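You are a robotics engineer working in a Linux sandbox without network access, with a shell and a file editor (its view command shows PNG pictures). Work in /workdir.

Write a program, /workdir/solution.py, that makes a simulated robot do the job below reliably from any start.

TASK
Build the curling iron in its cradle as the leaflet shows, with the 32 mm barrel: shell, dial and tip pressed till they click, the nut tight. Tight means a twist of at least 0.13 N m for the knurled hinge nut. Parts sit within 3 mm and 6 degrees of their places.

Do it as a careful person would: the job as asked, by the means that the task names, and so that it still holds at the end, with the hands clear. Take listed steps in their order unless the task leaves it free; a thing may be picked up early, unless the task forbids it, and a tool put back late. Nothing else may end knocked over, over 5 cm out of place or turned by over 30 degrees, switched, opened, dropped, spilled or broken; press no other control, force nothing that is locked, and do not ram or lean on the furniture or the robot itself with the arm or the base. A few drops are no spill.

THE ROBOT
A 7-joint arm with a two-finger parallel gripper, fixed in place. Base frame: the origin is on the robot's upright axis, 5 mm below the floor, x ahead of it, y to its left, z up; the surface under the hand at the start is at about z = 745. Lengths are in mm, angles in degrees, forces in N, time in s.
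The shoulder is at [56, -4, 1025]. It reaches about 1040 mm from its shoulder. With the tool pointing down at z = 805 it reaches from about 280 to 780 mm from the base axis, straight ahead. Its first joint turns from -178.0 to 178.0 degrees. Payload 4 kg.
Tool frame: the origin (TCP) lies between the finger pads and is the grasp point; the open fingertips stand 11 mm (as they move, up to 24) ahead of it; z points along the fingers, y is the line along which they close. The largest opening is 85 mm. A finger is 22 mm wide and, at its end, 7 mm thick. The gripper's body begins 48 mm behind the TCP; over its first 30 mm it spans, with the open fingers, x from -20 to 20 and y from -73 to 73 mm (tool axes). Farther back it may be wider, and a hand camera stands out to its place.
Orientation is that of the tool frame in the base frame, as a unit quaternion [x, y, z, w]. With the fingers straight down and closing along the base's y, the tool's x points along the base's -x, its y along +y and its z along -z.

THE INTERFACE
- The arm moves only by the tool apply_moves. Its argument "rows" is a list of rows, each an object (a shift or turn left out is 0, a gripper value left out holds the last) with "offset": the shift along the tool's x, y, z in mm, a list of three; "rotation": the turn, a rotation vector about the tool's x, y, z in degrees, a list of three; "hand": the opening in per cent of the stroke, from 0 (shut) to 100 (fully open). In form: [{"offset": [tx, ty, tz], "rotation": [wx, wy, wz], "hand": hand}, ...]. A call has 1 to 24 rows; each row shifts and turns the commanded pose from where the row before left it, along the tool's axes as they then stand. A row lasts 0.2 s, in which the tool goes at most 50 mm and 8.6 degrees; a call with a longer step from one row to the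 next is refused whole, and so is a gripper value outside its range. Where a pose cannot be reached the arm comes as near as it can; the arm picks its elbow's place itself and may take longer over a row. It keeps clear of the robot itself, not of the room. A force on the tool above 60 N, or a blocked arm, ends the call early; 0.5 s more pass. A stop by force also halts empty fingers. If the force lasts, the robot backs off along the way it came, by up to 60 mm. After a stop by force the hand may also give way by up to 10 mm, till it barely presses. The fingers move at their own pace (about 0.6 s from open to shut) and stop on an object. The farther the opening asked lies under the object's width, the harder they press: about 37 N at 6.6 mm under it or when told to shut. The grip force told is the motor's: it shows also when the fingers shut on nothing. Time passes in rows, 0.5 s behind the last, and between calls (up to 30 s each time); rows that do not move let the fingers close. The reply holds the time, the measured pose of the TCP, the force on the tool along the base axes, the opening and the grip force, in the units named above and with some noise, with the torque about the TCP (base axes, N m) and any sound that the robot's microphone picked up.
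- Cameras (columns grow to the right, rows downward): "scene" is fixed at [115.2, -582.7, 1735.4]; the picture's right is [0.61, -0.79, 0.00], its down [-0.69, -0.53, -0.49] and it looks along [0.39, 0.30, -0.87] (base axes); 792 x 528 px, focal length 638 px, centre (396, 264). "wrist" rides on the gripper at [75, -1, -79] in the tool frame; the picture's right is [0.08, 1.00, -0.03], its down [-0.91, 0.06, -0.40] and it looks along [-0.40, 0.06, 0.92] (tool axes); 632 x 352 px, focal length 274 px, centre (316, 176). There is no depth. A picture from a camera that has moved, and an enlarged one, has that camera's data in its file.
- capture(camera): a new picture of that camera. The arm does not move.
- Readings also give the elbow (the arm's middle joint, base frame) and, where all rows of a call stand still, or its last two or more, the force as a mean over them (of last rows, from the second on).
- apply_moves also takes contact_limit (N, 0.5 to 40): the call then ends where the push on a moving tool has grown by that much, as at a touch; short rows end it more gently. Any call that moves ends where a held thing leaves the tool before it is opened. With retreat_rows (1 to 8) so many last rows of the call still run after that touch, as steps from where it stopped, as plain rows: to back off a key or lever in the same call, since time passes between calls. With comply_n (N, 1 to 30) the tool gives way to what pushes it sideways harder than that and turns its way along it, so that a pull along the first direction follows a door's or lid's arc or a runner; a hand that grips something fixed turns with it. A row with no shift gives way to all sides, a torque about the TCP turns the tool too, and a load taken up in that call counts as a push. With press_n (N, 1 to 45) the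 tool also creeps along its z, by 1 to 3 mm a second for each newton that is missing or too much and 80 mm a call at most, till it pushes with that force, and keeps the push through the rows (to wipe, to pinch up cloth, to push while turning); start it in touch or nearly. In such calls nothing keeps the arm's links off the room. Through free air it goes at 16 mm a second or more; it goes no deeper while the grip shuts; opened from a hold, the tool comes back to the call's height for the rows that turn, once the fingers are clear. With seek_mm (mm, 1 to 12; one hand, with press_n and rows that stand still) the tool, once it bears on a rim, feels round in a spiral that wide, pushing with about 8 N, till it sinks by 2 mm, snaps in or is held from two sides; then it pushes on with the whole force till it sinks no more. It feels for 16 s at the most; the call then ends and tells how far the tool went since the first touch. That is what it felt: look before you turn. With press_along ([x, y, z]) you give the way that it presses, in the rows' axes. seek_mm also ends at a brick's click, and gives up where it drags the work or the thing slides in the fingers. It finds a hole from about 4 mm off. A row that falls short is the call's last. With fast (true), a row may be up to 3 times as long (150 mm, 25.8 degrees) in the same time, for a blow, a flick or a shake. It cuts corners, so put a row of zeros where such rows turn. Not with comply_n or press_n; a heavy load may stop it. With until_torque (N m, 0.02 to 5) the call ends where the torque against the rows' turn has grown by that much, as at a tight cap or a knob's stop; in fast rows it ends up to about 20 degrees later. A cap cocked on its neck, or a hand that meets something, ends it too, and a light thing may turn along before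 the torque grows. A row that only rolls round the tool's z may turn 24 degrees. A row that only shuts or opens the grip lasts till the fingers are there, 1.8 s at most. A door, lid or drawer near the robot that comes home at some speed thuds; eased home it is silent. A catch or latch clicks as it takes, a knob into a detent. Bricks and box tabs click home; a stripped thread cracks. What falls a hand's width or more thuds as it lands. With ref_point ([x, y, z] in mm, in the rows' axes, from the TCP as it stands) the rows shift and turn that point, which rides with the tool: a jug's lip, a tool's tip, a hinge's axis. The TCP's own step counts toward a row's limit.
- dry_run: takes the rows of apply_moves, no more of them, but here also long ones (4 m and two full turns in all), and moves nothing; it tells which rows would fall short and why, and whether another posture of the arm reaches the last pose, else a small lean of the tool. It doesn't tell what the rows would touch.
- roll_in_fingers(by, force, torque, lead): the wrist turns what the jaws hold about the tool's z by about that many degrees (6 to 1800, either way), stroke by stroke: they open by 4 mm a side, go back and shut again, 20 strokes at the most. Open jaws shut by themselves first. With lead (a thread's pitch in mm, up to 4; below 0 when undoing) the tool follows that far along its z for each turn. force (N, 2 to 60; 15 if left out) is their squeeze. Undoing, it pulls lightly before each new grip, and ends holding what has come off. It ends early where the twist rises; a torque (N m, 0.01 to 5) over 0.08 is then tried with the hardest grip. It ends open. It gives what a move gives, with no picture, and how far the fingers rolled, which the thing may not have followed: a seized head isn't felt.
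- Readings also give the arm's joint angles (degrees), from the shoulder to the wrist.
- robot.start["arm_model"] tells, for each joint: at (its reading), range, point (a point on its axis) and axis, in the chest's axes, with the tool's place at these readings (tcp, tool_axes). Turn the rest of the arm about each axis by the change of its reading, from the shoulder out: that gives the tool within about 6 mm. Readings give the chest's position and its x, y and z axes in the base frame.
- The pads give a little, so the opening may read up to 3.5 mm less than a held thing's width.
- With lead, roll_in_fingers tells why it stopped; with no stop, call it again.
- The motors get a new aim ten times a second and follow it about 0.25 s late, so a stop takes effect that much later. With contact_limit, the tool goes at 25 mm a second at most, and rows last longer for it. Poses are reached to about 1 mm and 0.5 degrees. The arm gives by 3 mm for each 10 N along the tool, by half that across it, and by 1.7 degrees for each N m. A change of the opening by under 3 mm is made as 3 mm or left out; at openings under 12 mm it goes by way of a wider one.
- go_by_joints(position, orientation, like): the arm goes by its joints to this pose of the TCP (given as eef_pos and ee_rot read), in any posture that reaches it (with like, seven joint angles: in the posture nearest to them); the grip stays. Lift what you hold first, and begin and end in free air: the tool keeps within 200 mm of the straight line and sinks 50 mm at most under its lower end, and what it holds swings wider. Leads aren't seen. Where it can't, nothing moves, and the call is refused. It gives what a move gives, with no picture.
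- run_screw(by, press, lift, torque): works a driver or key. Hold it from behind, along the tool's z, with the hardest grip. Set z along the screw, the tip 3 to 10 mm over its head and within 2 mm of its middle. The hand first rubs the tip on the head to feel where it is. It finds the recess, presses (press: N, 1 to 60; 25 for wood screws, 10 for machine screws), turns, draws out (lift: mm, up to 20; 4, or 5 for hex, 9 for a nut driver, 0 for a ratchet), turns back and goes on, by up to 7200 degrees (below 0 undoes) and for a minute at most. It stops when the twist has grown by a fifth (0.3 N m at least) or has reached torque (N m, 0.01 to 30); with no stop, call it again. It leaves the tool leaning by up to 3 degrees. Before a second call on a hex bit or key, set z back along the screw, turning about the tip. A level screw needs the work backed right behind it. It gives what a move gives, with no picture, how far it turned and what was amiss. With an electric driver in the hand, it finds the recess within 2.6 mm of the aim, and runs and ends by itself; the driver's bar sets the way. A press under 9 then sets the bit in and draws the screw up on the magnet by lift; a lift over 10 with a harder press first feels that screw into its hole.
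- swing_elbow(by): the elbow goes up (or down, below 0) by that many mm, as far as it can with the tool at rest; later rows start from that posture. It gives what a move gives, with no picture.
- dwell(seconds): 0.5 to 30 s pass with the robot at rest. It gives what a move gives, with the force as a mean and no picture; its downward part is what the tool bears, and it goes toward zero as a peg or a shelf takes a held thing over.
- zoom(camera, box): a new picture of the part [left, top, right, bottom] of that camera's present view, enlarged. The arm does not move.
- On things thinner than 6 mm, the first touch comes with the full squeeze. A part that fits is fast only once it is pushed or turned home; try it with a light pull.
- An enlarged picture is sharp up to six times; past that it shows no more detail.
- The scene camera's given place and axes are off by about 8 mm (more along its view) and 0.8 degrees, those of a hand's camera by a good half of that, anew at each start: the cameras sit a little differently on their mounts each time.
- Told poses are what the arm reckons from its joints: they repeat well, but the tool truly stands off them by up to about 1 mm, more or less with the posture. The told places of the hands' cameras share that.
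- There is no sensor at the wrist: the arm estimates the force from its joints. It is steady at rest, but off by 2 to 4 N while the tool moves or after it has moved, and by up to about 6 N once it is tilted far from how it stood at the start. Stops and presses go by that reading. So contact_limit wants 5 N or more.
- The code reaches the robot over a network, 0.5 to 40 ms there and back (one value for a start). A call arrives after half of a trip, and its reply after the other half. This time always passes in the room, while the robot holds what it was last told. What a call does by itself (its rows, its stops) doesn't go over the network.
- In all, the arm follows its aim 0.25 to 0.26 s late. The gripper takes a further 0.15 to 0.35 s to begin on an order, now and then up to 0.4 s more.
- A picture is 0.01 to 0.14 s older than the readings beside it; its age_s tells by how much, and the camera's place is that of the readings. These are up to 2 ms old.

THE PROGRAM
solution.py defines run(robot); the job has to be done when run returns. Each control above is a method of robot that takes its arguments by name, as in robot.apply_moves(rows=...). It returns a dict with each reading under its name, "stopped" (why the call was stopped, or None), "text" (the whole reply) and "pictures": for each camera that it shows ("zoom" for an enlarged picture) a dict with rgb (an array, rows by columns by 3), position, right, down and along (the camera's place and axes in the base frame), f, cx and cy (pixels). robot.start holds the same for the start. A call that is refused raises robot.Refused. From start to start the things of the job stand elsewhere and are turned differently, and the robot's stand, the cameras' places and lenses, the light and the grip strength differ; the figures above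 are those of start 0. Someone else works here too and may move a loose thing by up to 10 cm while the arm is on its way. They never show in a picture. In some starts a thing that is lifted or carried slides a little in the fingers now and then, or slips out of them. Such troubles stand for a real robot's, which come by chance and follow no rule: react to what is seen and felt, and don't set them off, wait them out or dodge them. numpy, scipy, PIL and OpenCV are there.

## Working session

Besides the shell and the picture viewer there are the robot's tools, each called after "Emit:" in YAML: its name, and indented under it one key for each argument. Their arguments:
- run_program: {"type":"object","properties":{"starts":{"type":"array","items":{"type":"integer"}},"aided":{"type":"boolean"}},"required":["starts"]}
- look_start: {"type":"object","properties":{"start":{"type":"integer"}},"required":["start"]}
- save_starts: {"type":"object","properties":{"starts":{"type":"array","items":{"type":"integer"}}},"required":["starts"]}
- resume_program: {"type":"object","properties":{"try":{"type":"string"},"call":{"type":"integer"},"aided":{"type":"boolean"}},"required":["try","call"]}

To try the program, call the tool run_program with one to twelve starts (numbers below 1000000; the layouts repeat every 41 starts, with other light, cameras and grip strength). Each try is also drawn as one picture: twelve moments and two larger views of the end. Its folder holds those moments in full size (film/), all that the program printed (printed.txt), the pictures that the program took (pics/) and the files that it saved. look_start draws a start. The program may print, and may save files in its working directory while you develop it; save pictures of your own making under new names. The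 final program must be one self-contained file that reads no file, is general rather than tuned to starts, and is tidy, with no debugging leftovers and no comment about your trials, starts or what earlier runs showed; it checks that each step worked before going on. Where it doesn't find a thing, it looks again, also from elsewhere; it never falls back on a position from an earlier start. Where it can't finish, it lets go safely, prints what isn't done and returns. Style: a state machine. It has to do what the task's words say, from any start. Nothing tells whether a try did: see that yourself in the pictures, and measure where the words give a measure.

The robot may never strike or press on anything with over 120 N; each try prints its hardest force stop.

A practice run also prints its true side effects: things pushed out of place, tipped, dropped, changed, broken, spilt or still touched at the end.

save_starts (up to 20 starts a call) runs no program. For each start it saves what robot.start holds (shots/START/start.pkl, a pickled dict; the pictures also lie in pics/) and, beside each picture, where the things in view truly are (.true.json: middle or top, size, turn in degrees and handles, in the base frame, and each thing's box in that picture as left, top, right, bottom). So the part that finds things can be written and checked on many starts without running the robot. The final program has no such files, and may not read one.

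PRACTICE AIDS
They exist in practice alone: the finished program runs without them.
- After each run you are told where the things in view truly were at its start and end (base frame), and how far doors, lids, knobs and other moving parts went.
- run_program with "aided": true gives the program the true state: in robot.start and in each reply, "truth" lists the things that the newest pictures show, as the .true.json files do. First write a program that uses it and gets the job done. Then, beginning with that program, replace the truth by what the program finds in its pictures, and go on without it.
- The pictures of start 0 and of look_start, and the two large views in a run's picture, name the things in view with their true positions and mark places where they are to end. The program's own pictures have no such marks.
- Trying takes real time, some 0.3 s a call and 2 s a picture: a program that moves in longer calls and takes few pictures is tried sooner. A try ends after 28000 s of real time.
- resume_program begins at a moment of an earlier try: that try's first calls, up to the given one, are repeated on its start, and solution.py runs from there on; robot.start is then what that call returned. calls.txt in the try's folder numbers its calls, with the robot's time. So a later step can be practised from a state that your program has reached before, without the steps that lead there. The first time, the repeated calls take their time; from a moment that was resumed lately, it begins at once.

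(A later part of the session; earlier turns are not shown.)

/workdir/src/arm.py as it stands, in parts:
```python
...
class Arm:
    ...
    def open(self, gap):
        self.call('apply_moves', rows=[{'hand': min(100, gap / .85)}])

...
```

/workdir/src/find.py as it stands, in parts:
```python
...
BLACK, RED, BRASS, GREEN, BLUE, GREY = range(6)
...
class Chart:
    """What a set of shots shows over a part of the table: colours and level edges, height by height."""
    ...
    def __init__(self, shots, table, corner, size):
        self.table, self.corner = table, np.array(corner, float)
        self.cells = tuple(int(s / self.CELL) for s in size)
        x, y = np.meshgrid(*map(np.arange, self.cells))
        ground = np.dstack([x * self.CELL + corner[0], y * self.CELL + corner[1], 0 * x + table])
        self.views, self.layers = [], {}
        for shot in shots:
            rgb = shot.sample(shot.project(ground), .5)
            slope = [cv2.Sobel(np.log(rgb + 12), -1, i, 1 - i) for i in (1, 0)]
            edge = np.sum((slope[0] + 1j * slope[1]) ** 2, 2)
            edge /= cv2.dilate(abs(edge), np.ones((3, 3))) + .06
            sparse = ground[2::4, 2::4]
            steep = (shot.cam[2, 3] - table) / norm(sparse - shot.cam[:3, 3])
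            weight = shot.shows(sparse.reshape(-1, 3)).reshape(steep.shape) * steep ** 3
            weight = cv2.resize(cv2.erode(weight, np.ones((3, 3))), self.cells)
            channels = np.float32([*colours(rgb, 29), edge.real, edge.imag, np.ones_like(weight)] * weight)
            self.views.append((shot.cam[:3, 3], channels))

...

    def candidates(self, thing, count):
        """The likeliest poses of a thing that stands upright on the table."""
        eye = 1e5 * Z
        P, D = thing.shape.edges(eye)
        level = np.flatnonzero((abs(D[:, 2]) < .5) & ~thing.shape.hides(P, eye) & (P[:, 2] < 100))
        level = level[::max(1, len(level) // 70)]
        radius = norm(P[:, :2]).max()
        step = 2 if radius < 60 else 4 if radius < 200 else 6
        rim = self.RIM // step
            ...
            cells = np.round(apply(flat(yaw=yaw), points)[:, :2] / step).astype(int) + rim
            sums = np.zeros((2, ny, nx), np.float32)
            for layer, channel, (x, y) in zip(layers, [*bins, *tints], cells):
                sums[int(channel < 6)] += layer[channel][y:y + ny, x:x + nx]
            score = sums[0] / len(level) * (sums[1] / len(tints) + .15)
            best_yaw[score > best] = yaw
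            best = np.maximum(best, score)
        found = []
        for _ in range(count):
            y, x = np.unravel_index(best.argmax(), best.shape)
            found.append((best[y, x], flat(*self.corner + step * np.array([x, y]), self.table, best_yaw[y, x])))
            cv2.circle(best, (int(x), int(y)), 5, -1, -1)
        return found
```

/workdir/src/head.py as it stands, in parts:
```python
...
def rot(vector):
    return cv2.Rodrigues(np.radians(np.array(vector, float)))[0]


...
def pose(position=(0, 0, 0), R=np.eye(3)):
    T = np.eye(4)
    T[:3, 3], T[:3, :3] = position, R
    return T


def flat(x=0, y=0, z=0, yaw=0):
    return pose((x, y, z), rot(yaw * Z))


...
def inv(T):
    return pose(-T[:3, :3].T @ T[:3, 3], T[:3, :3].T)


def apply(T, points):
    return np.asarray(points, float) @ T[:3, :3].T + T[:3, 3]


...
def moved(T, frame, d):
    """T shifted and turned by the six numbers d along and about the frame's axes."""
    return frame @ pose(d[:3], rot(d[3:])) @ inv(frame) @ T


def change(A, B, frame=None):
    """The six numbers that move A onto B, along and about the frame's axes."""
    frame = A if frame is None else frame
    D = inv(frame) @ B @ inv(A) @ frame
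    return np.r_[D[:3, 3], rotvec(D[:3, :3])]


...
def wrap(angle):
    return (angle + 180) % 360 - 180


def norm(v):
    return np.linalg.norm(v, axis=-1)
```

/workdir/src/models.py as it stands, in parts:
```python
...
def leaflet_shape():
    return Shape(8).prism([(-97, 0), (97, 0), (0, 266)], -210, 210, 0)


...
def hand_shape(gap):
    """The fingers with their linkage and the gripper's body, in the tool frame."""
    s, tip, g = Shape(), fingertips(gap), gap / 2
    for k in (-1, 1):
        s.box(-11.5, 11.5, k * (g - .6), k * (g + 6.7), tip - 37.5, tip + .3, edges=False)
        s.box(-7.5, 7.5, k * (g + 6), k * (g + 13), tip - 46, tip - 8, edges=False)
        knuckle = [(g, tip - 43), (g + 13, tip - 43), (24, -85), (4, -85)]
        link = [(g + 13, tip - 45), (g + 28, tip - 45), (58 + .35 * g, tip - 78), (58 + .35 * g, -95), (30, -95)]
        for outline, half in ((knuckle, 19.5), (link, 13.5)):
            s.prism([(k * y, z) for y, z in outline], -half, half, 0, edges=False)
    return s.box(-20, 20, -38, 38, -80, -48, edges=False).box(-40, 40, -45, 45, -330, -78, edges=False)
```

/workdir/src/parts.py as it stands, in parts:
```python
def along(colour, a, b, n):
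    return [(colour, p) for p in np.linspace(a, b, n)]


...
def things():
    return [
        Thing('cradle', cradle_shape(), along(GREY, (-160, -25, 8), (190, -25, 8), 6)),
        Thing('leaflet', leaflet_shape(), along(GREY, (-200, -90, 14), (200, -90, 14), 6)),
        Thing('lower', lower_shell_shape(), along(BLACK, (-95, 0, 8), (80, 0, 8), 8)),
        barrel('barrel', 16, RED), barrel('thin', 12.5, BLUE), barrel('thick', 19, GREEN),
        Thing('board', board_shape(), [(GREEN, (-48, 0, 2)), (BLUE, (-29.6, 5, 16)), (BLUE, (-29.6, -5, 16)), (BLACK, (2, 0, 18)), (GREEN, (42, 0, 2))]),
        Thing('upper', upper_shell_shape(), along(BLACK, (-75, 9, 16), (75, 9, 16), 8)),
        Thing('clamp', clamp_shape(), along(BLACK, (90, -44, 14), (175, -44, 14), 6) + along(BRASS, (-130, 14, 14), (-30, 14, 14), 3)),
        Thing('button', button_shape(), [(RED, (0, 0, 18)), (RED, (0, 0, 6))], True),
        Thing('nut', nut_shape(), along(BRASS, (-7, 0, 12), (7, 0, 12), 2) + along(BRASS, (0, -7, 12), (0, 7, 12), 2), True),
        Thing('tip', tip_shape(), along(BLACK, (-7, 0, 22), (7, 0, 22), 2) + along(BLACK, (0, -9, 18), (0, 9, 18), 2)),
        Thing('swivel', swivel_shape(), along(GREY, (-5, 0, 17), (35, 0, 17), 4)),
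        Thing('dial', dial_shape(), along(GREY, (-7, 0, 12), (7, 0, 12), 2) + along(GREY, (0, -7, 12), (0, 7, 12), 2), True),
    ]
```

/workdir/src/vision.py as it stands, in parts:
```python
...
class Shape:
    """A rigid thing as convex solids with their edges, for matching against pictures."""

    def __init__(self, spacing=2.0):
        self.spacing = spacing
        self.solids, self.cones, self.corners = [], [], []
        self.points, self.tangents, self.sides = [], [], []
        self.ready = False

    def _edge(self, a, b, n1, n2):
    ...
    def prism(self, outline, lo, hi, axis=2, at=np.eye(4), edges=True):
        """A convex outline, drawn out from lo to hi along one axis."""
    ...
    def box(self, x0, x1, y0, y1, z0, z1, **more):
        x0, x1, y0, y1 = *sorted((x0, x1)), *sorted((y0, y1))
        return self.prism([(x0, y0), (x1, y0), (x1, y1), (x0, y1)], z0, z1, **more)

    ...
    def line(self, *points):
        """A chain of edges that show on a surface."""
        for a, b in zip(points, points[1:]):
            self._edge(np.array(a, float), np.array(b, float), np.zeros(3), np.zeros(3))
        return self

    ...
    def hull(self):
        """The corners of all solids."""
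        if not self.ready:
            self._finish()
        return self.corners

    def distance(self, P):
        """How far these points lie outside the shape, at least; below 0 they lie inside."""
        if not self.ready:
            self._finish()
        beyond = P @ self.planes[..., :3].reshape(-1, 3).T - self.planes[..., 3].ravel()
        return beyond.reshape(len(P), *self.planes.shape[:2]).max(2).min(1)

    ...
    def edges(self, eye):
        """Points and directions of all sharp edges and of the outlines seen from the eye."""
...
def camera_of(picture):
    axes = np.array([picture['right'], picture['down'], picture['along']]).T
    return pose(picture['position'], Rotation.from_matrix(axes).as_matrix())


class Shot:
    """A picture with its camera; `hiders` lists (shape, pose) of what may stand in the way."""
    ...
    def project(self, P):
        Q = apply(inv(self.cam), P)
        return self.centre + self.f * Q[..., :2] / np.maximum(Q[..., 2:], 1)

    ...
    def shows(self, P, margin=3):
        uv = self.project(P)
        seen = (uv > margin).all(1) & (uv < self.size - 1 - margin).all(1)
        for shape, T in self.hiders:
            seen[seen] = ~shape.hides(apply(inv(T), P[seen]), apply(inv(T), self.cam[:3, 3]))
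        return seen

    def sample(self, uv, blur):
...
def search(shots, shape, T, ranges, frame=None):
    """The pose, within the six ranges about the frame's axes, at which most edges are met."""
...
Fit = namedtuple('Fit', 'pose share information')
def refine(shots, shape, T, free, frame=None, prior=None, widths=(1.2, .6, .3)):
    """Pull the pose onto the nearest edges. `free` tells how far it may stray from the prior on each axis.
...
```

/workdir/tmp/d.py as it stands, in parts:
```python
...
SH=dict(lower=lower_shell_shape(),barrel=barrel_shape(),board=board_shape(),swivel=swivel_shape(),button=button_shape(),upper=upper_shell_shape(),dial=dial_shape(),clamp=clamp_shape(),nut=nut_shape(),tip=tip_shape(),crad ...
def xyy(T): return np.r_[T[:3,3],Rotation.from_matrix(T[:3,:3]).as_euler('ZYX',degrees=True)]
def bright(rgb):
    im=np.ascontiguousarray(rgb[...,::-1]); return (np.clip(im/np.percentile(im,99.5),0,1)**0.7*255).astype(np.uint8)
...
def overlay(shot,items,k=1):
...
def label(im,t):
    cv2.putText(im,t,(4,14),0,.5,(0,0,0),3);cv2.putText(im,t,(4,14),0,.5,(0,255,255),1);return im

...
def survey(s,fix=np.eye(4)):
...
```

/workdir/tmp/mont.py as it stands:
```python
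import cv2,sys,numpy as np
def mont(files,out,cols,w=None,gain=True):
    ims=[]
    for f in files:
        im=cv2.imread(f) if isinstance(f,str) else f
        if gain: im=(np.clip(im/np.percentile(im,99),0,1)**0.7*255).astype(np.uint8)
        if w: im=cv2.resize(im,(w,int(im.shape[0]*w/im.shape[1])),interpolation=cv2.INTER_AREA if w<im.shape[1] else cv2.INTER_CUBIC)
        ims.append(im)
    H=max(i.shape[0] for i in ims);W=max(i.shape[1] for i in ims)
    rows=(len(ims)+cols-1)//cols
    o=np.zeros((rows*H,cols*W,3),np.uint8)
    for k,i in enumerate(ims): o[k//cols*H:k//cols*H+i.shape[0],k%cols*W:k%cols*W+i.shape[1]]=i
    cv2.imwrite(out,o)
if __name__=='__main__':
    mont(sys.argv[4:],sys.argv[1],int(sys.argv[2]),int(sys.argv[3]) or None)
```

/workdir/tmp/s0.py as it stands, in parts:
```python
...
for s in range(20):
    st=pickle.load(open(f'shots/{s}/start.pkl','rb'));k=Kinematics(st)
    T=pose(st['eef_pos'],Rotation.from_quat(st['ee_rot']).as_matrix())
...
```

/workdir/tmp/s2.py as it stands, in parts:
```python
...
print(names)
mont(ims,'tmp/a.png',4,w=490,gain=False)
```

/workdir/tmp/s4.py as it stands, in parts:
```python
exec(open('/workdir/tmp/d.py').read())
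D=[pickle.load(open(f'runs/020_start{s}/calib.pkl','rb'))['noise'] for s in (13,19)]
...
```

```bash
cd /workdir && cat > tmp/s5.py <<'E'
# pseudo-calibration of the survey data from the true places
exec(open('/workdir/tmp/d.py').read())
out={}
for s in range(20):
    fix=np.eye(4)
    for reach in (10,3):
        shots,T,z,tr=survey(s,fix);obs=[]
        for sh in shots:
            sh.hiders.append((SH['leaflet'],T['leaflet']))
            for n in ('lower','upper','board','barrel','button','nut'):
                if sh.shows(apply(T[n],SH[n].hull)).mean()>.9:
                    f=refine([sh],SH[n],search([sh],SH[n],T[n],(reach,reach,0,0,0,0)),(5,5,.01,.01,.01,.5),widths=(2,1))
                    if f.share>.6: obs.append((sh,T[n],f.pose))
        v=least_squares(lambda v:np.r_[np.ravel([sh.project(F[:3,3])-sh.project(moved(A,sh.cam,-v)[:3,3]) for sh,A,F in obs]),(v+change(np.eye(4),fix))/(6,6,6,.6,.6,.6)],np.zeros(6),loss='soft_l1').x
        fix=fix@pose(v[:3],rot(v[3:]))
    shots,T,z,tr=survey(s,fix);th=things()[0]
    C=Chart(shots,z,(100,-800),(700,1100)).candidates(th,1)[0][1]
    f=refine(shots,th.shape,search(shots,th.shape,C,(8,8,3,0,0,2)),(9,9,9,.01,.01,2),widths=(3,2,1))
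    print(s,len(obs),change(np.eye(4),fix),z,xyy(f.pose)[:4],'%.2f'%f.share,'leaflet',xyy(inv(f.pose)@T['leaflet'])[[0,1,3]].round())
    out[s]=(fix,f.pose)
pickle.dump(out,open('data/fix.pkl','wb'))
E
python3 tmp/s5.py
cat > tmp/s6.py <<'E'
exec(open('/workdir/tmp/d.py').read())
ims=[]
for s in (5,6,8,10,13,12):
    st=pickle.load(open(f'shots/{s}/start.pkl','rb'));_,T,z,tr=survey(s)
    sh=Shot(st['pictures']['scene']);im=cv2.resize(bright(sh.rgb),None,fx=2,fy=2,interpolation=cv2.INTER_CUBIC)
    H=pose(st['eef_pos'],Rotation.from_quat(st['ee_rot']).as_matrix())
    for p in sh.project(apply(T['leaflet'],SH['leaflet'].edges(Z*1e4)[0])): cv2.circle(im,(int(p[0]*2+1),int(p[1]*2+1)),1,(255,0,255),-1)
    for p in sh.project(apply(H,hand_shape(85).hull)): cv2.circle(im,(int(p[0]*2+1),int(p[1]*2+1)),2,(0,255,0),-1)
    p=sh.project(np.array(st['pictures']['wrist']['position']));cv2.circle(im,(int(p[0]*2+1),int(p[1]*2+1)),3,(0,0,255),-1)
    ims.append(im)
mont(ims,'tmp/a.png',2,w=1000,gain=False)
E
python3 tmp/s6.py
```

```text
0 11 [  1.23   1.24 -10.02  -0.1   -0.15   0.24] 745.0 [ 591.29 -171.6   745.4   -98.36] 0.80 leaflet [ 27. 261.  -6.]
1 12 [ 1.41  5.11  0.28 -0.23  0.46  0.23] 740.0 [545.   -87.3  740.09 -92.77] 0.88 leaflet [-16. 206.   3.]
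2 16 [ 3.15 -1.88  0.11  0.01 -0.07  0.77] 738.0 [529.29 -12.98 738.46 -93.  ] 0.79 leaflet [126. 236.  11.]
3 13 [ 0.37  4.33  2.36 -0.26 -0.06  0.11] 732.0 [ 495.17 -314.94  732.01 -123.  ] 0.86 leaflet [-39. 293.   2.]
4 12 [ 3.53 -0.07  5.73  0.26  0.53  0.13] 739.0 [ 339.32 -433.66  737.76 -130.36] 0.87 leaflet [-22. 294.  -2.]
5 17 [ 1.6   0.4   1.36  0.18  0.51 -0.12] 745.0 [ 385.76 -396.04  744.86 -121.88] 0.89 leaflet [-48. 271.  -7.]
6 10 [-2.18  2.32 -2.15 -0.08 -0.3  -0.14] 740.0 [ 475.45 -227.62  739.89 -104.63] 0.86 leaflet [ 91. 200. -13.]
7 14 [ 4.53  0.93  6.41 -0.16  0.17  0.1 ] 732.0 [ 391.23 -416.95  732.11 -124.79] 0.71 leaflet [-58. 265.   2.]
8 4 [ 0.17  0.02 -4.43  0.05 -0.07 -0.43] 740.0 [ 470.9  -409.    740.18 -128.26] 0.69 leaflet [ 36. 277.   6.]
9 16 [-0.4  -1.22 -5.66 -0.25 -0.06  0.37] 732.0 [ 584.84 -164.1   731.72 -104.8 ] 0.85 leaflet [-101.  244.   -8.]
10 14 [-0.68 -4.77  3.78  0.35  0.3  -0.76] 744.0 [ 569.09 -352.09  744.66 -125.39] 0.74 leaflet [-78. 243.   2.]
11 17 [ 0.8   3.45 -3.02 -0.29 -0.12 -0.33] 737.0 [541.09 -63.51 736.83 -86.62] 0.82 leaflet [ 56. 257.  -1.]
12 12 [-3.91  3.38 -3.98  0.08 -0.33 -0.25] 739.0 [ 377.23 -411.38  739.26 -139.1 ] 0.91 leaflet [ -4. 266.   1.]
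13 14 [-0.87  3.06  1.97  0.02 -0.15 -0.18] 743.0 [538.46 -31.56 742.01 -85.81] 0.85 leaflet [-56. 189.  -0.]
14 12 [-0.81  7.46  1.48 -0.07  0.2  -0.22] 738.0 [514.86 -76.1  738.07 -96.76] 0.78 leaflet [ 63. 280.  -5.]
15 13 [-0.18  7.2  -1.51 -0.69 -0.19  0.06] 740.0 [ 543.56 -303.36  738.27 -124.72] 0.84 leaflet [ 19. 265.  -0.]
16 10 [-2.5   5.04  2.24 -0.21 -0.01  0.38] 747.0 [ 541.33 -280.84  747.26 -120.89] 0.78 leaflet [-66. 280.   4.]
17 18 [-3.79  3.68  6.09 -0.25  0.16  0.01] 735.0 [ 533.94 -197.73  734.71 -103.4 ] 0.85 leaflet [-67. 211.   0.]
18 13 [ 0.87  0.03 -5.1  -0.24  0.16  0.61] 741.0 [ 496.86 -329.25  741.63 -126.25] 0.89 leaflet [ 34. 194. -10.]
19 14 [-2.45 -1.71 -0.64 -0.27  0.15  0.12] 736.0 [ 344.6  -384.22  736.18 -128.39] 0.83 leaflet [-15. 260.   2.]
```

View /workdir/tmp/a.png

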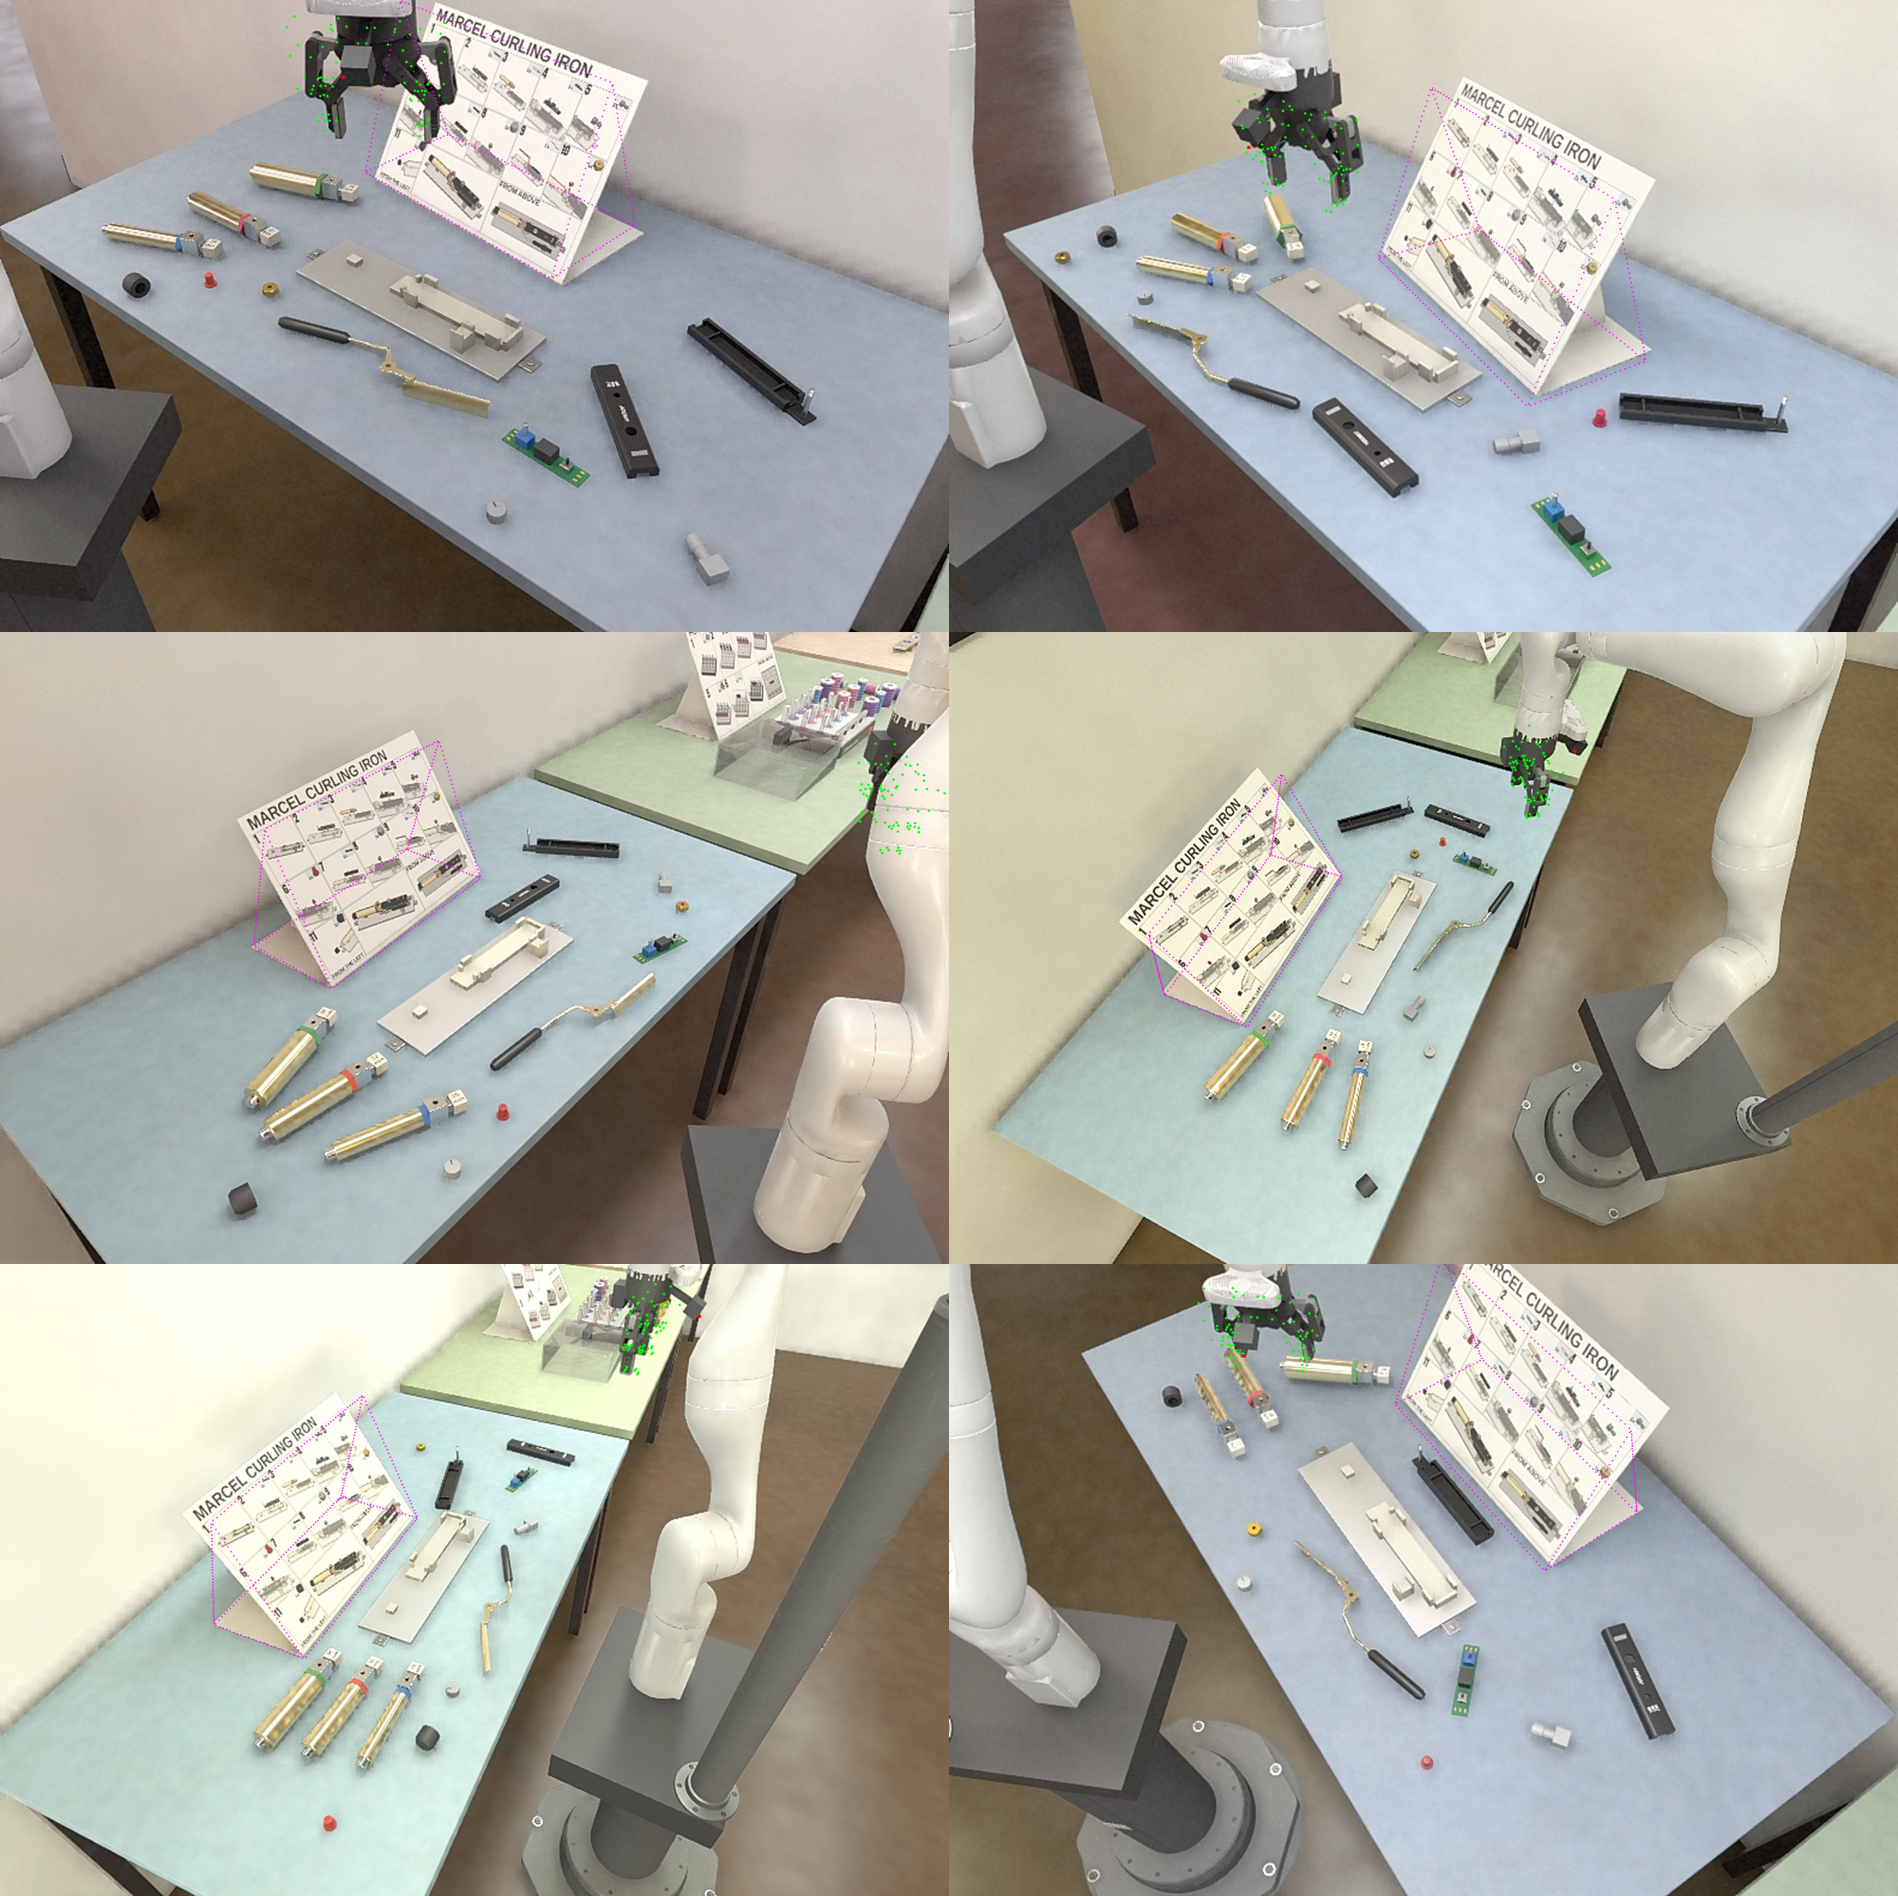

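```bash
cd /workdir && cat > tmp/s7.py <<'E'
exec(open('/workdir/tmp/d.py').read())
F=pickle.load(open('data/fix.pkl','rb'))
data=[survey(s,F[s][0]) for s in (1,5,6,13,17,18,19)]
for top in (25,30,35,38,41,45,50,55):
    sh=Shape(8).prism([(-97,0),(97,0),(top,265)],-210,210,0,edges=False).line((-210,top,265),(-210,-96.5,1),(210,-96.5,1),(210,top,265))
    fs=[refine(d[0],sh,d[1]['leaflet'],(2,2,.01,.01,.01,.5),widths=(3,2,1)) for d in data]
    print(top,np.array([f.share for f in fs]))
# unwarp the face
shots,T,z,tr=data[3];u,v=np.meshgrid(np.arange(-220,220,.5),np.arange(305,-10,-.5))
P=apply(T['leaflet'],np.dstack([u,-96.5+v*135/297,1+v*264/297]))
mont([shots[i].sample(shots[i].project(P),.5)[...,::-1].astype(np.uint8) for i in (3,4)],'tmp/a.png',2,gain=False)
E
python3 tmp/s7.py
```

```text
25 [0.76 0.81 0.6  0.51 0.68 0.74 0.63]
30 [0.78 0.82 0.61 0.51 0.71 0.76 0.67]
35 [0.81 0.82 0.63 0.5  0.75 0.77 0.67]
38 [0.83 0.8  0.65 0.5  0.79 0.79 0.67]
41 [0.83 0.8  0.67 0.56 0.81 0.82 0.67]
45 [0.84 0.8  0.73 0.6  0.84 0.86 0.65]
50 [0.86 0.82 0.78 0.63 0.9  0.9  0.68]
55 [0.74 0.79 0.79 0.66 0.87 0.89 0.7 ]
```

View /workdir/tmp/a.png

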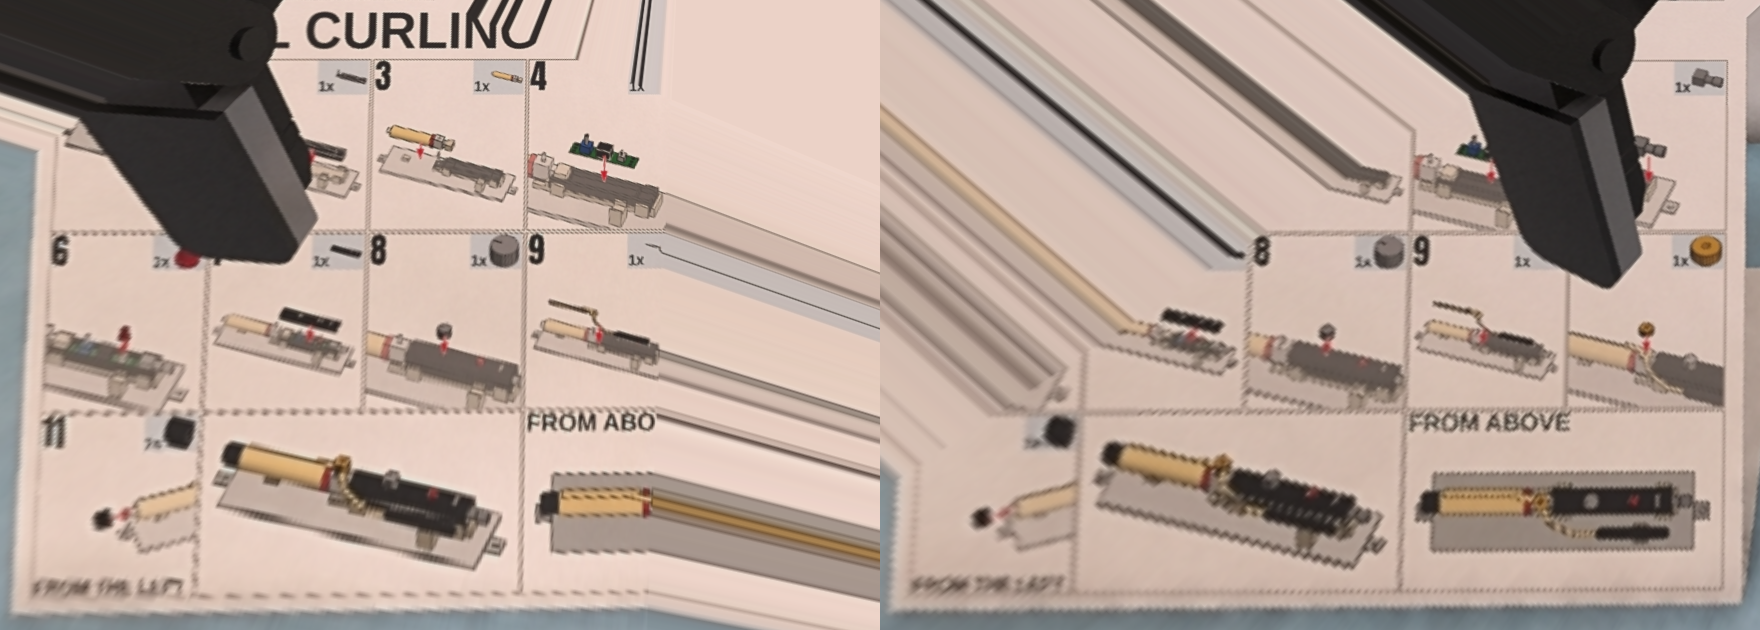

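```bash
cd /workdir && python3 - <<'E'
p='src/models.py';s=open(p).read()
s=s.replace("""    return Shape(8).prism([(-97, 0), (97, 0), (0, 266)], -210, 210, 0)
""","""    s = Shape(8).prism([(-96.5, 0), (97, 0), (55, 265)], -210, 210, 0, edges=False)
    return s.line((-210, 55, 265), (-210, -96.5, 1), (210, -96.5, 1), (210, 55, 265), (-210, 55, 265))
""")
s=s.replace("""    return s.box(-20, 20, -38, 38, -80, -48, edges=False).box(-40, 40, -45, 45, -330, -78, edges=False)
""","""    s.box(40, 104, -22, 22, -125, -90, edges=False).box(40, 95, -48, 48, -185, -135, edges=False)
    return s.box(-20, 20, -38, 38, -80, -48, edges=False).box(-40, 40, -45, 45, -350, -78, edges=False)
""")
open(p,'w').write(s)
p='src/parts.py';s=open(p).read()
s=s.replace("along(GREY, (-200, -90, 14), (200, -90, 14), 6)","along(BLACK, (120, -68, 50), (180, -68, 50), 4) + along(BLACK, (-30, -66, 55), (15, -72, 43), 4)")
open(p,'w').write(s)
p='src/find.py';s=open(p).read()
s=s.replace("def candidates(self, thing, count):","def candidates(self, thing, known=(), count=4):")
s=s.replace("""        for _ in range(count):
            y, x = np.unravel_index(best.argmax(), best.shape)
            found.append((best[y, x], flat(*self.corner + step * np.array([x, y]), self.table, best_yaw[y, x])))
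            cv2.circle(best, (int(x), int(y)), 5, -1, -1)
        return found
""","""        while len(found) < count and best.max() > .02:
            y, x = np.unravel_index(best.argmax(), best.shape)
            T = flat(*self.corner + step * np.array([x, y]), self.table, best_yaw[y, x])
            if not any(np.mean(shape.distance(apply(inv(K) @ T, P[level] * (1, 1, .3))) < 3) > .3 for shape, K in known):
                found.append((best[y, x], T))
            cv2.circle(best, (int(x), int(y)), 5, -1, -1)
        return found

    def confirm(self, thing, T):
        shots = [s for s in self.shots if s.shows(apply(T, thing.shape.hull)).mean() > .3]
        shots = sorted(shots, key=lambda s: norm(s.cam[:3, 3] - T[:3, 3]))[:3]
        if not shots:
            return Fit(T, 0, None)
        turn = 0 if thing.round else 250 / norm(thing.shape.hull[:, :2]).max()
        T = search(shots, thing.shape, T, (7, 5, 0, 0, 0, turn))
        return refine(shots, thing.shape, T, (3, 3, .3, 0, 0, turn), widths=(1.5, 1))
""")
s=s.replace("self.table, self.corner = table,","self.shots, self.table, self.corner = shots, table,")
open(p,'w').write(s)
E
cat > tmp/s3.py <<'E'
exec(open('/workdir/tmp/d.py').read())
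F=pickle.load(open('data/fix.pkl','rb'))
for s in map(int,sys.argv[1:]):
    shots,T,z,tr=survey(s);t=time.time();T['cradle']=F[s][1]
    ch=Chart(shots,740,(100,-900),(900,1250));out=[];known=[]
    for th in things():
        if th.name=='lower':
            for sh in shots: sh.hiders.append((SH['leaflet'],T['leaflet']));sh.cam=sh.told@F[s][0]
            ch=Chart(shots,z,(-150,-960),(1140,1620))
        c=ch.candidates(th,known)
        if th.name in('upper','tip'): c+=[(v,C@flat(yaw=y)) for v,C in c[:2] for y in ((180,) if th.name=='upper' else (90,180,270))]
        f=[ch.confirm(th,C) for _,C in c]
        ok=[norm((C.pose-T[th.name])[:2,3])<(16 if th.name in('leaflet','cradle') else 5) and (th.round or th.name=='tip' or abs(wrap(xyy(C.pose)[3]-xyy(T[th.name])[3]))<8) for C in f]
        good=max([(x.share,v[0]) for x,v,o in zip(f,c,ok) if o]+[(0,0)]);bad=max([(x.share,v[0]) for x,v,o in zip(f,c,ok) if not o]+[(0,0)],key=lambda a:a[0]**2*a[1])
        out.append('%s%s %d,%d/%d,%d'%(th.name[:4],'!!' if good[0]**2*good[1]<1.15*bad[0]**2*bad[1] else '',*(100*np.r_[good,bad])))
        known.append((th.shape,T[th.name]))
    print(s,'%.0fs'%(time.time()-t),' '.join(out),flush=True)
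E
(python3 tmp/s3.py 0 2 4 6 8 10 12 14 16 18 > tmp/o1 2>&1 & python3 tmp/s3.py 1 3 5 7 9 11 13 15 17 19 > tmp/o2 2>&1; wait); cat tmp/o1 tmp/o2
```

```text
0 13s crad 75,43/44,33 leaf 89,46/75,25 lowe 77,37/59,29 barr 61,16/50,6 thin 60,7/35,5 thic!! 0,0/50,10 boar 74,23/43,11 uppe 76,36/64,36 clam 62,31/31,15 butt 60,39/51,4 nut 69,21/58,2 tip 70,33/29,13 swiv 60,15/43,13 dial 68,24/50,18
2 13s crad 49,41/31,29 leaf 65,47/53,28 lowe 83,27/63,21 barr 51,17/50,9 thin 61,10/46,10 thic!! 0,0/57,11 boar 88,16/52,7 uppe 95,45/82,45 clam 74,37/47,19 butt 63,34/49,8 nut 85,44/41,5 tip 56,27/34,16 swiv 69,16/54,14 dial 68,22/42,18
4 12s crad 71,32/42,22 leaf 68,50/55,29 lowe 89,43/66,34 barr 60,11/48,7 thin 75,8/46,8 thic!! 0,0/49,15 boar 85,23/53,9 uppe 90,17/72,17 clam 73,27/47,20 butt 85,16/43,2 nut 76,10/34,9 tip 78,30/37,13 swiv 76,18/53,14 dial 82,28/46,16
6 12s crad 82,39/50,25 leaf 75,46/55,30 lowe!! 0,0/31,25 barr 69,13/55,10 thin 47,11/41,12 thic!! 0,0/70,21 boar 87,21/47,7 uppe 96,41/82,41 clam 74,37/52,21 butt 72,33/49,8 nut 81,24/41,3 tip 69,34/31,23 swiv 66,14/58,11 dial 77,28/47,16
8 11s crad 58,41/40,32 leaf 29,41/34,26 lowe 59,30/48,28 barr 45,21/38,10 thin 43,12/29,9 thic!! 0,0/37,17 boar 60,22/44,12 uppe 47,41/42,41 clam 57,32/20,23 butt 45,37/24,6 nut 78,45/27,7 tip!! 47,33/59,20 swiv!! 0,0/50,17 dial 76,32/45,16
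10 11s crad 38,30/29,25 leaf 48,34/34,20 lowe 54,33/40,25 barr 69,13/53,7 thin 68,10/46,9 thic!! 0,0/75,12 boar 78,21/52,8 uppe 91,43/81,43 clam 66,38/41,18 butt 65,37/41,4 nut 73,34/46,13 tip 62,31/28,14 swiv 60,17/37,13 dial 72,28/42,20
12 12s crad 82,36/49,27 leaf 64,46/52,29 lowe 78,44/63,35 barr 72,13/64,7 thin 56,7/51,6 thic!! 0,0/62,13 boar 89,27/64,11 uppe 92,26/76,26 clam 79,27/34,15 butt 69,33/52,6 nut 86,26/36,12 tip 73,33/0,0 swiv 75,17/45,13 dial 91,33/44,15
14 11s crad 48,39/31,27 leaf 83,46/60,34 lowe 52,51/45,40 barr 68,20/42,13 thin 43,10/30,12 thic!! 0,0/55,22 boar 68,24/50,15 uppe 79,43/71,43 clam 63,35/35,24 butt 52,35/37,11 nut 78,32/48,10 tip 55,30/47,16 swiv 57,17/39,14 dial 76,30/56,13
16 11s crad 51,33/35,23 leaf 83,42/78,17 lowe 70,40/55,32 barr 68,19/44,8 thin 52,12/40,7 thic!! 0,0/77,17 boar 82,22/52,10 uppe!! 0,0/50,22 clam 67,38/44,18 butt 76,39/43,5 nut 66,19/41,11 tip 57,31/66,17 swiv 66,17/46,12 dial 77,32/44,15
18 11s crad 66,31/29,29 leaf 90,44/55,26 lowe 72,35/59,28 barr 64,20/52,10 thin 61,11/51,11 thic!! 0,0/75,13 boar 83,13/63,5 uppe 92,42/79,42 clam 73,31/47,21 butt 83,38/40,9 nut 88,29/40,10 tip 84,26/65,26 swiv 88,20/44,13 dial 88,40/44,15
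1 12s crad 46,40/35,32 leaf!! 69,56/79,38 lowe 62,44/50,32 barr 72,16/53,8 thin 74,10/42,9 thic!! 0,0/71,15 boar 84,18/52,9 uppe 90,27/71,27 clam 66,31/40,20 butt 80,36/36,5 nut 85,39/74,2 tip 70,32/55,15 swiv 59,18/33,14 dial 86,29/51,15
3 12s crad 35,31/34,24 leaf 57,43/47,24 lowe 76,36/53,23 barr 55,19/60,8 thin 57,10/44,7 thic!! 0,0/67,16 boar 85,26/58,11 uppe 95,36/79,36 clam 80,33/19,26 butt 77,37/44,11 nut 94,36/43,10 tip 75,29/65,20 swiv 83,19/52,14 dial 92,32/46,14
5 11s crad 67,29/31,21 leaf 61,42/37,29 lowe 75,22/44,23 barr 82,16/49,9 thin 57,10/49,9 thic!! 0,0/87,16 boar 91,19/60,6 uppe 94,33/77,33 clam 80,28/28,24 butt 88,33/44,6 nut 85,18/52,12 tip 69,28/67,21 swiv 79,12/47,12 dial 89,22/45,15
7 12s crad 45,32/37,25 leaf 55,40/40,23 lowe 77,46/61,36 barr 52,16/49,10 thin 57,11/45,10 thic!! 0,0/65,19 boar 70,20/54,7 uppe!! 0,0/42,35 clam 57,33/28,21 butt 55,37/41,4 nut 84,34/37,9 tip 70,29/47,22 swiv 59,15/45,16 dial 80,30/40,15
9 11s crad 53,33/46,27 leaf 54,50/40,33 lowe 84,34/61,26 barr 72,18/56,9 thin!! 0,0/55,10 thic!! 0,0/65,16 boar 85,22/58,13 uppe 93,39/80,39 clam 85,33/56,17 butt 78,36/47,7 nut 90,11/45,8 tip 81,30/63,30 swiv 77,16/47,13 dial 85,26/44,14
11 11s crad 58,45/43,36 leaf 50,57/49,36 lowe 75,38/60,30 barr 67,20/54,9 thin 58,15/44,11 thic!! 0,0/69,16 boar 82,20/47,10 uppe 78,44/66,44 clam 74,35/44,22 butt 85,41/49,4 nut 87,43/40,8 tip 58,37/0,0 swiv 58,16/35,13 dial 81,28/50,15
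13 11s crad 80,38/50,29 leaf 65,55/73,38 lowe 76,39/54,33 barr 77,17/48,11 thin 59,13/54,12 thic!! 0,0/81,18 boar 88,20/51,10 uppe 92,41/81,41 clam 79,29/52,15 butt 82,37/39,8 nut 82,28/33,9 tip 73,32/58,32 swiv 71,18/45,18 dial 83,28/56,16
15 11s crad 38,30/29,22 leaf 62,35/46,19 lowe 63,34/42,29 barr 68,14/54,9 thin 60,8/40,9 thic!! 0,0/69,14 boar 82,21/52,10 uppe 93,41/77,41 clam 72,30/45,18 butt 71,36/40,12 nut 72,42/50,10 tip 69,26/53,26 swiv 69,17/54,13 dial 91,30/46,17
17 12s crad 58,33/35,27 leaf 53,47/52,25 lowe 86,44/68,35 barr 71,20/51,10 thin 68,12/42,10 thic!! 0,0/72,16 boar 82,21/63,9 uppe 87,51/74,51 clam 76,34/46,16 butt 83,39/40,8 nut 78,27/76,4 tip 65,32/55,14 swiv!! 0,0/58,15 dial 90,35/52,15
19 10s crad 70,33/43,27 leaf 94,43/63,20 lowe 78,25/55,22 barr 55,12/52,9 thin 82,9/49,9 thic!! 0,0/74,14 boar 75,17/51,6 uppe 93,41/77,41 clam 70,33/45,19 butt 86,42/44,11 nut 85,34/50,5 tip 73,28/26,11 swiv 83,16/57,12 dial 71,19/42,16
```

```bash
cd /workdir && cat > tmp/s8.py <<'E'
exec(open('/workdir/tmp/d.py').read())
F=pickle.load(open('data/fix.pkl','rb'));ims=[]
for a in sys.argv[1:]:
    s,n=a.split(':');s=int(s)
    shots,T,z,tr=survey(s,F[s][0]);T['cradle']=F[s][1]
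    for sh in shots: sh.hiders.append((SH['leaflet'],T['leaflet']))
    ch=Chart(shots,z,(-150,-960),(1140,1620));known=[]
    for th in things():
        if th.name==n: break
        known.append((th.shape,T[th.name]))
    c=ch.candidates(th,known);f=[ch.confirm(th,C) for _,C in c]
    print(a,[('%.2f %.2f'%(v,x.share),change(T[n],C)[[0,1,5]].round(),change(T[n],x.pose)[[0,1,5]].round()) for (v,C),x in zip(c,f)][:3])
    for sh in sorted(shots,key=lambda s:norm((s.project(T[n][:3,3])-(316,150))*(.3,1)))[:3]:
        im=overlay(sh,[(th.shape,f[0].pose)]);cv2.circle(im,tuple(int(v) for v in sh.project(T[n][:3,3])),25,(0,255,255),1);ims.append(label(im,a))
mont(ims,'tmp/a.png',3,gain=False)
E
python3 tmp/s8.py 6:lower 8:swivel 16:upper 7:upper 17:swivel; cp tmp/a.png tmp/b.png;  python3 tmp/s8.py 9:thin 5:thick 13:thick 13:thin
```

```text
6:lower [('0.26 0.31', array([387.,  99., 141.]), array([387., 104., 140.])), ('0.21 0.33', array([404.,  88., -40.]), array([404.,  85., -42.])), ('0.21 0.29', array([372., 115., 138.]), array([369., 121., 136.]))]
8:swivel [('0.18 0.50', array([  -2.,    1., -176.]), array([  -1.,    0., -176.])), ('0.14 0.31', array([-491.,  447.,  134.]), array([-490.,  446.,  137.])), ('0.13 0.30', array([-523.,  480.,  -46.]), array([-520.,  476.,  -46.]))]
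16:upper [('0.22 0.51', array([-12.,  -2.,   0.]), array([-11.,  -2.,  -0.])), ('0.18 0.41', array([-38.,  -2.,   0.]), array([-32.,  -2.,  -0.])), ('0.16 0.53', array([11.,  1.,  4.]), array([11., -3., -0.]))]
7:upper [('0.42 0.29', array([ -77., -396.,  -15.]), array([ -80., -399.,  -16.])), ('0.39 0.31', array([-105., -388.,  -15.]), array([-106., -391.,  -16.])), ('0.38 0.31', array([ -36., -407.,  -15.]), array([ -39., -410.,  -16.]))]
17:swivel [('0.16 0.48', array([-402.,  605.,  127.]), array([-406.,  611.,  127.])), ('0.16 0.59', array([  -1.,   -1., -179.]), array([ -0.,  -0., 178.])), ('0.14 0.39', array([-402.,  505.,  147.]), array([-400.,  498.,  149.]))]
9:thin [('0.11 0.56', array([-1.,  9.,  0.]), array([-1.,  6., -1.])), ('0.11 0.51', array([-130.,  211.,   13.]), array([-128.,  210.,   13.])), ('0.08 0.37', array([-166.,   17.,  173.]), array([-167.,   12.,  175.]))]
5:thick [('0.17 0.87', array([-2.,  8.,  8.]), array([-1.,  7.,  6.])), ('0.08 0.39', array([ 505., -509.,   -4.]), array([ 507., -508.,   -3.])), ('0.07 0.38', array([ 616., -530.,   -8.]), array([ 620., -536.,  -10.]))]
13:thick [('0.18 0.82', array([-1.,  8.,  6.]), array([-0.,  6.,  6.])), ('0.07 0.41', array([-164.,   -5., -177.]), array([-164.,  -12., -174.])), ('0.07 0.49', array([-20.,   2.,   4.]), array([-21.,   4.,   6.]))]
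13:thin [('0.14 0.60', array([ 0.,  0., -3.]), array([-0.,  0., -2.])), ('0.13 0.54', array([-35., 144.,  -7.]), array([-37., 142.,  -6.])), ('0.09 0.46', array([-55., 149.,  -7.]), array([-47., 143.,  -6.]))]
```

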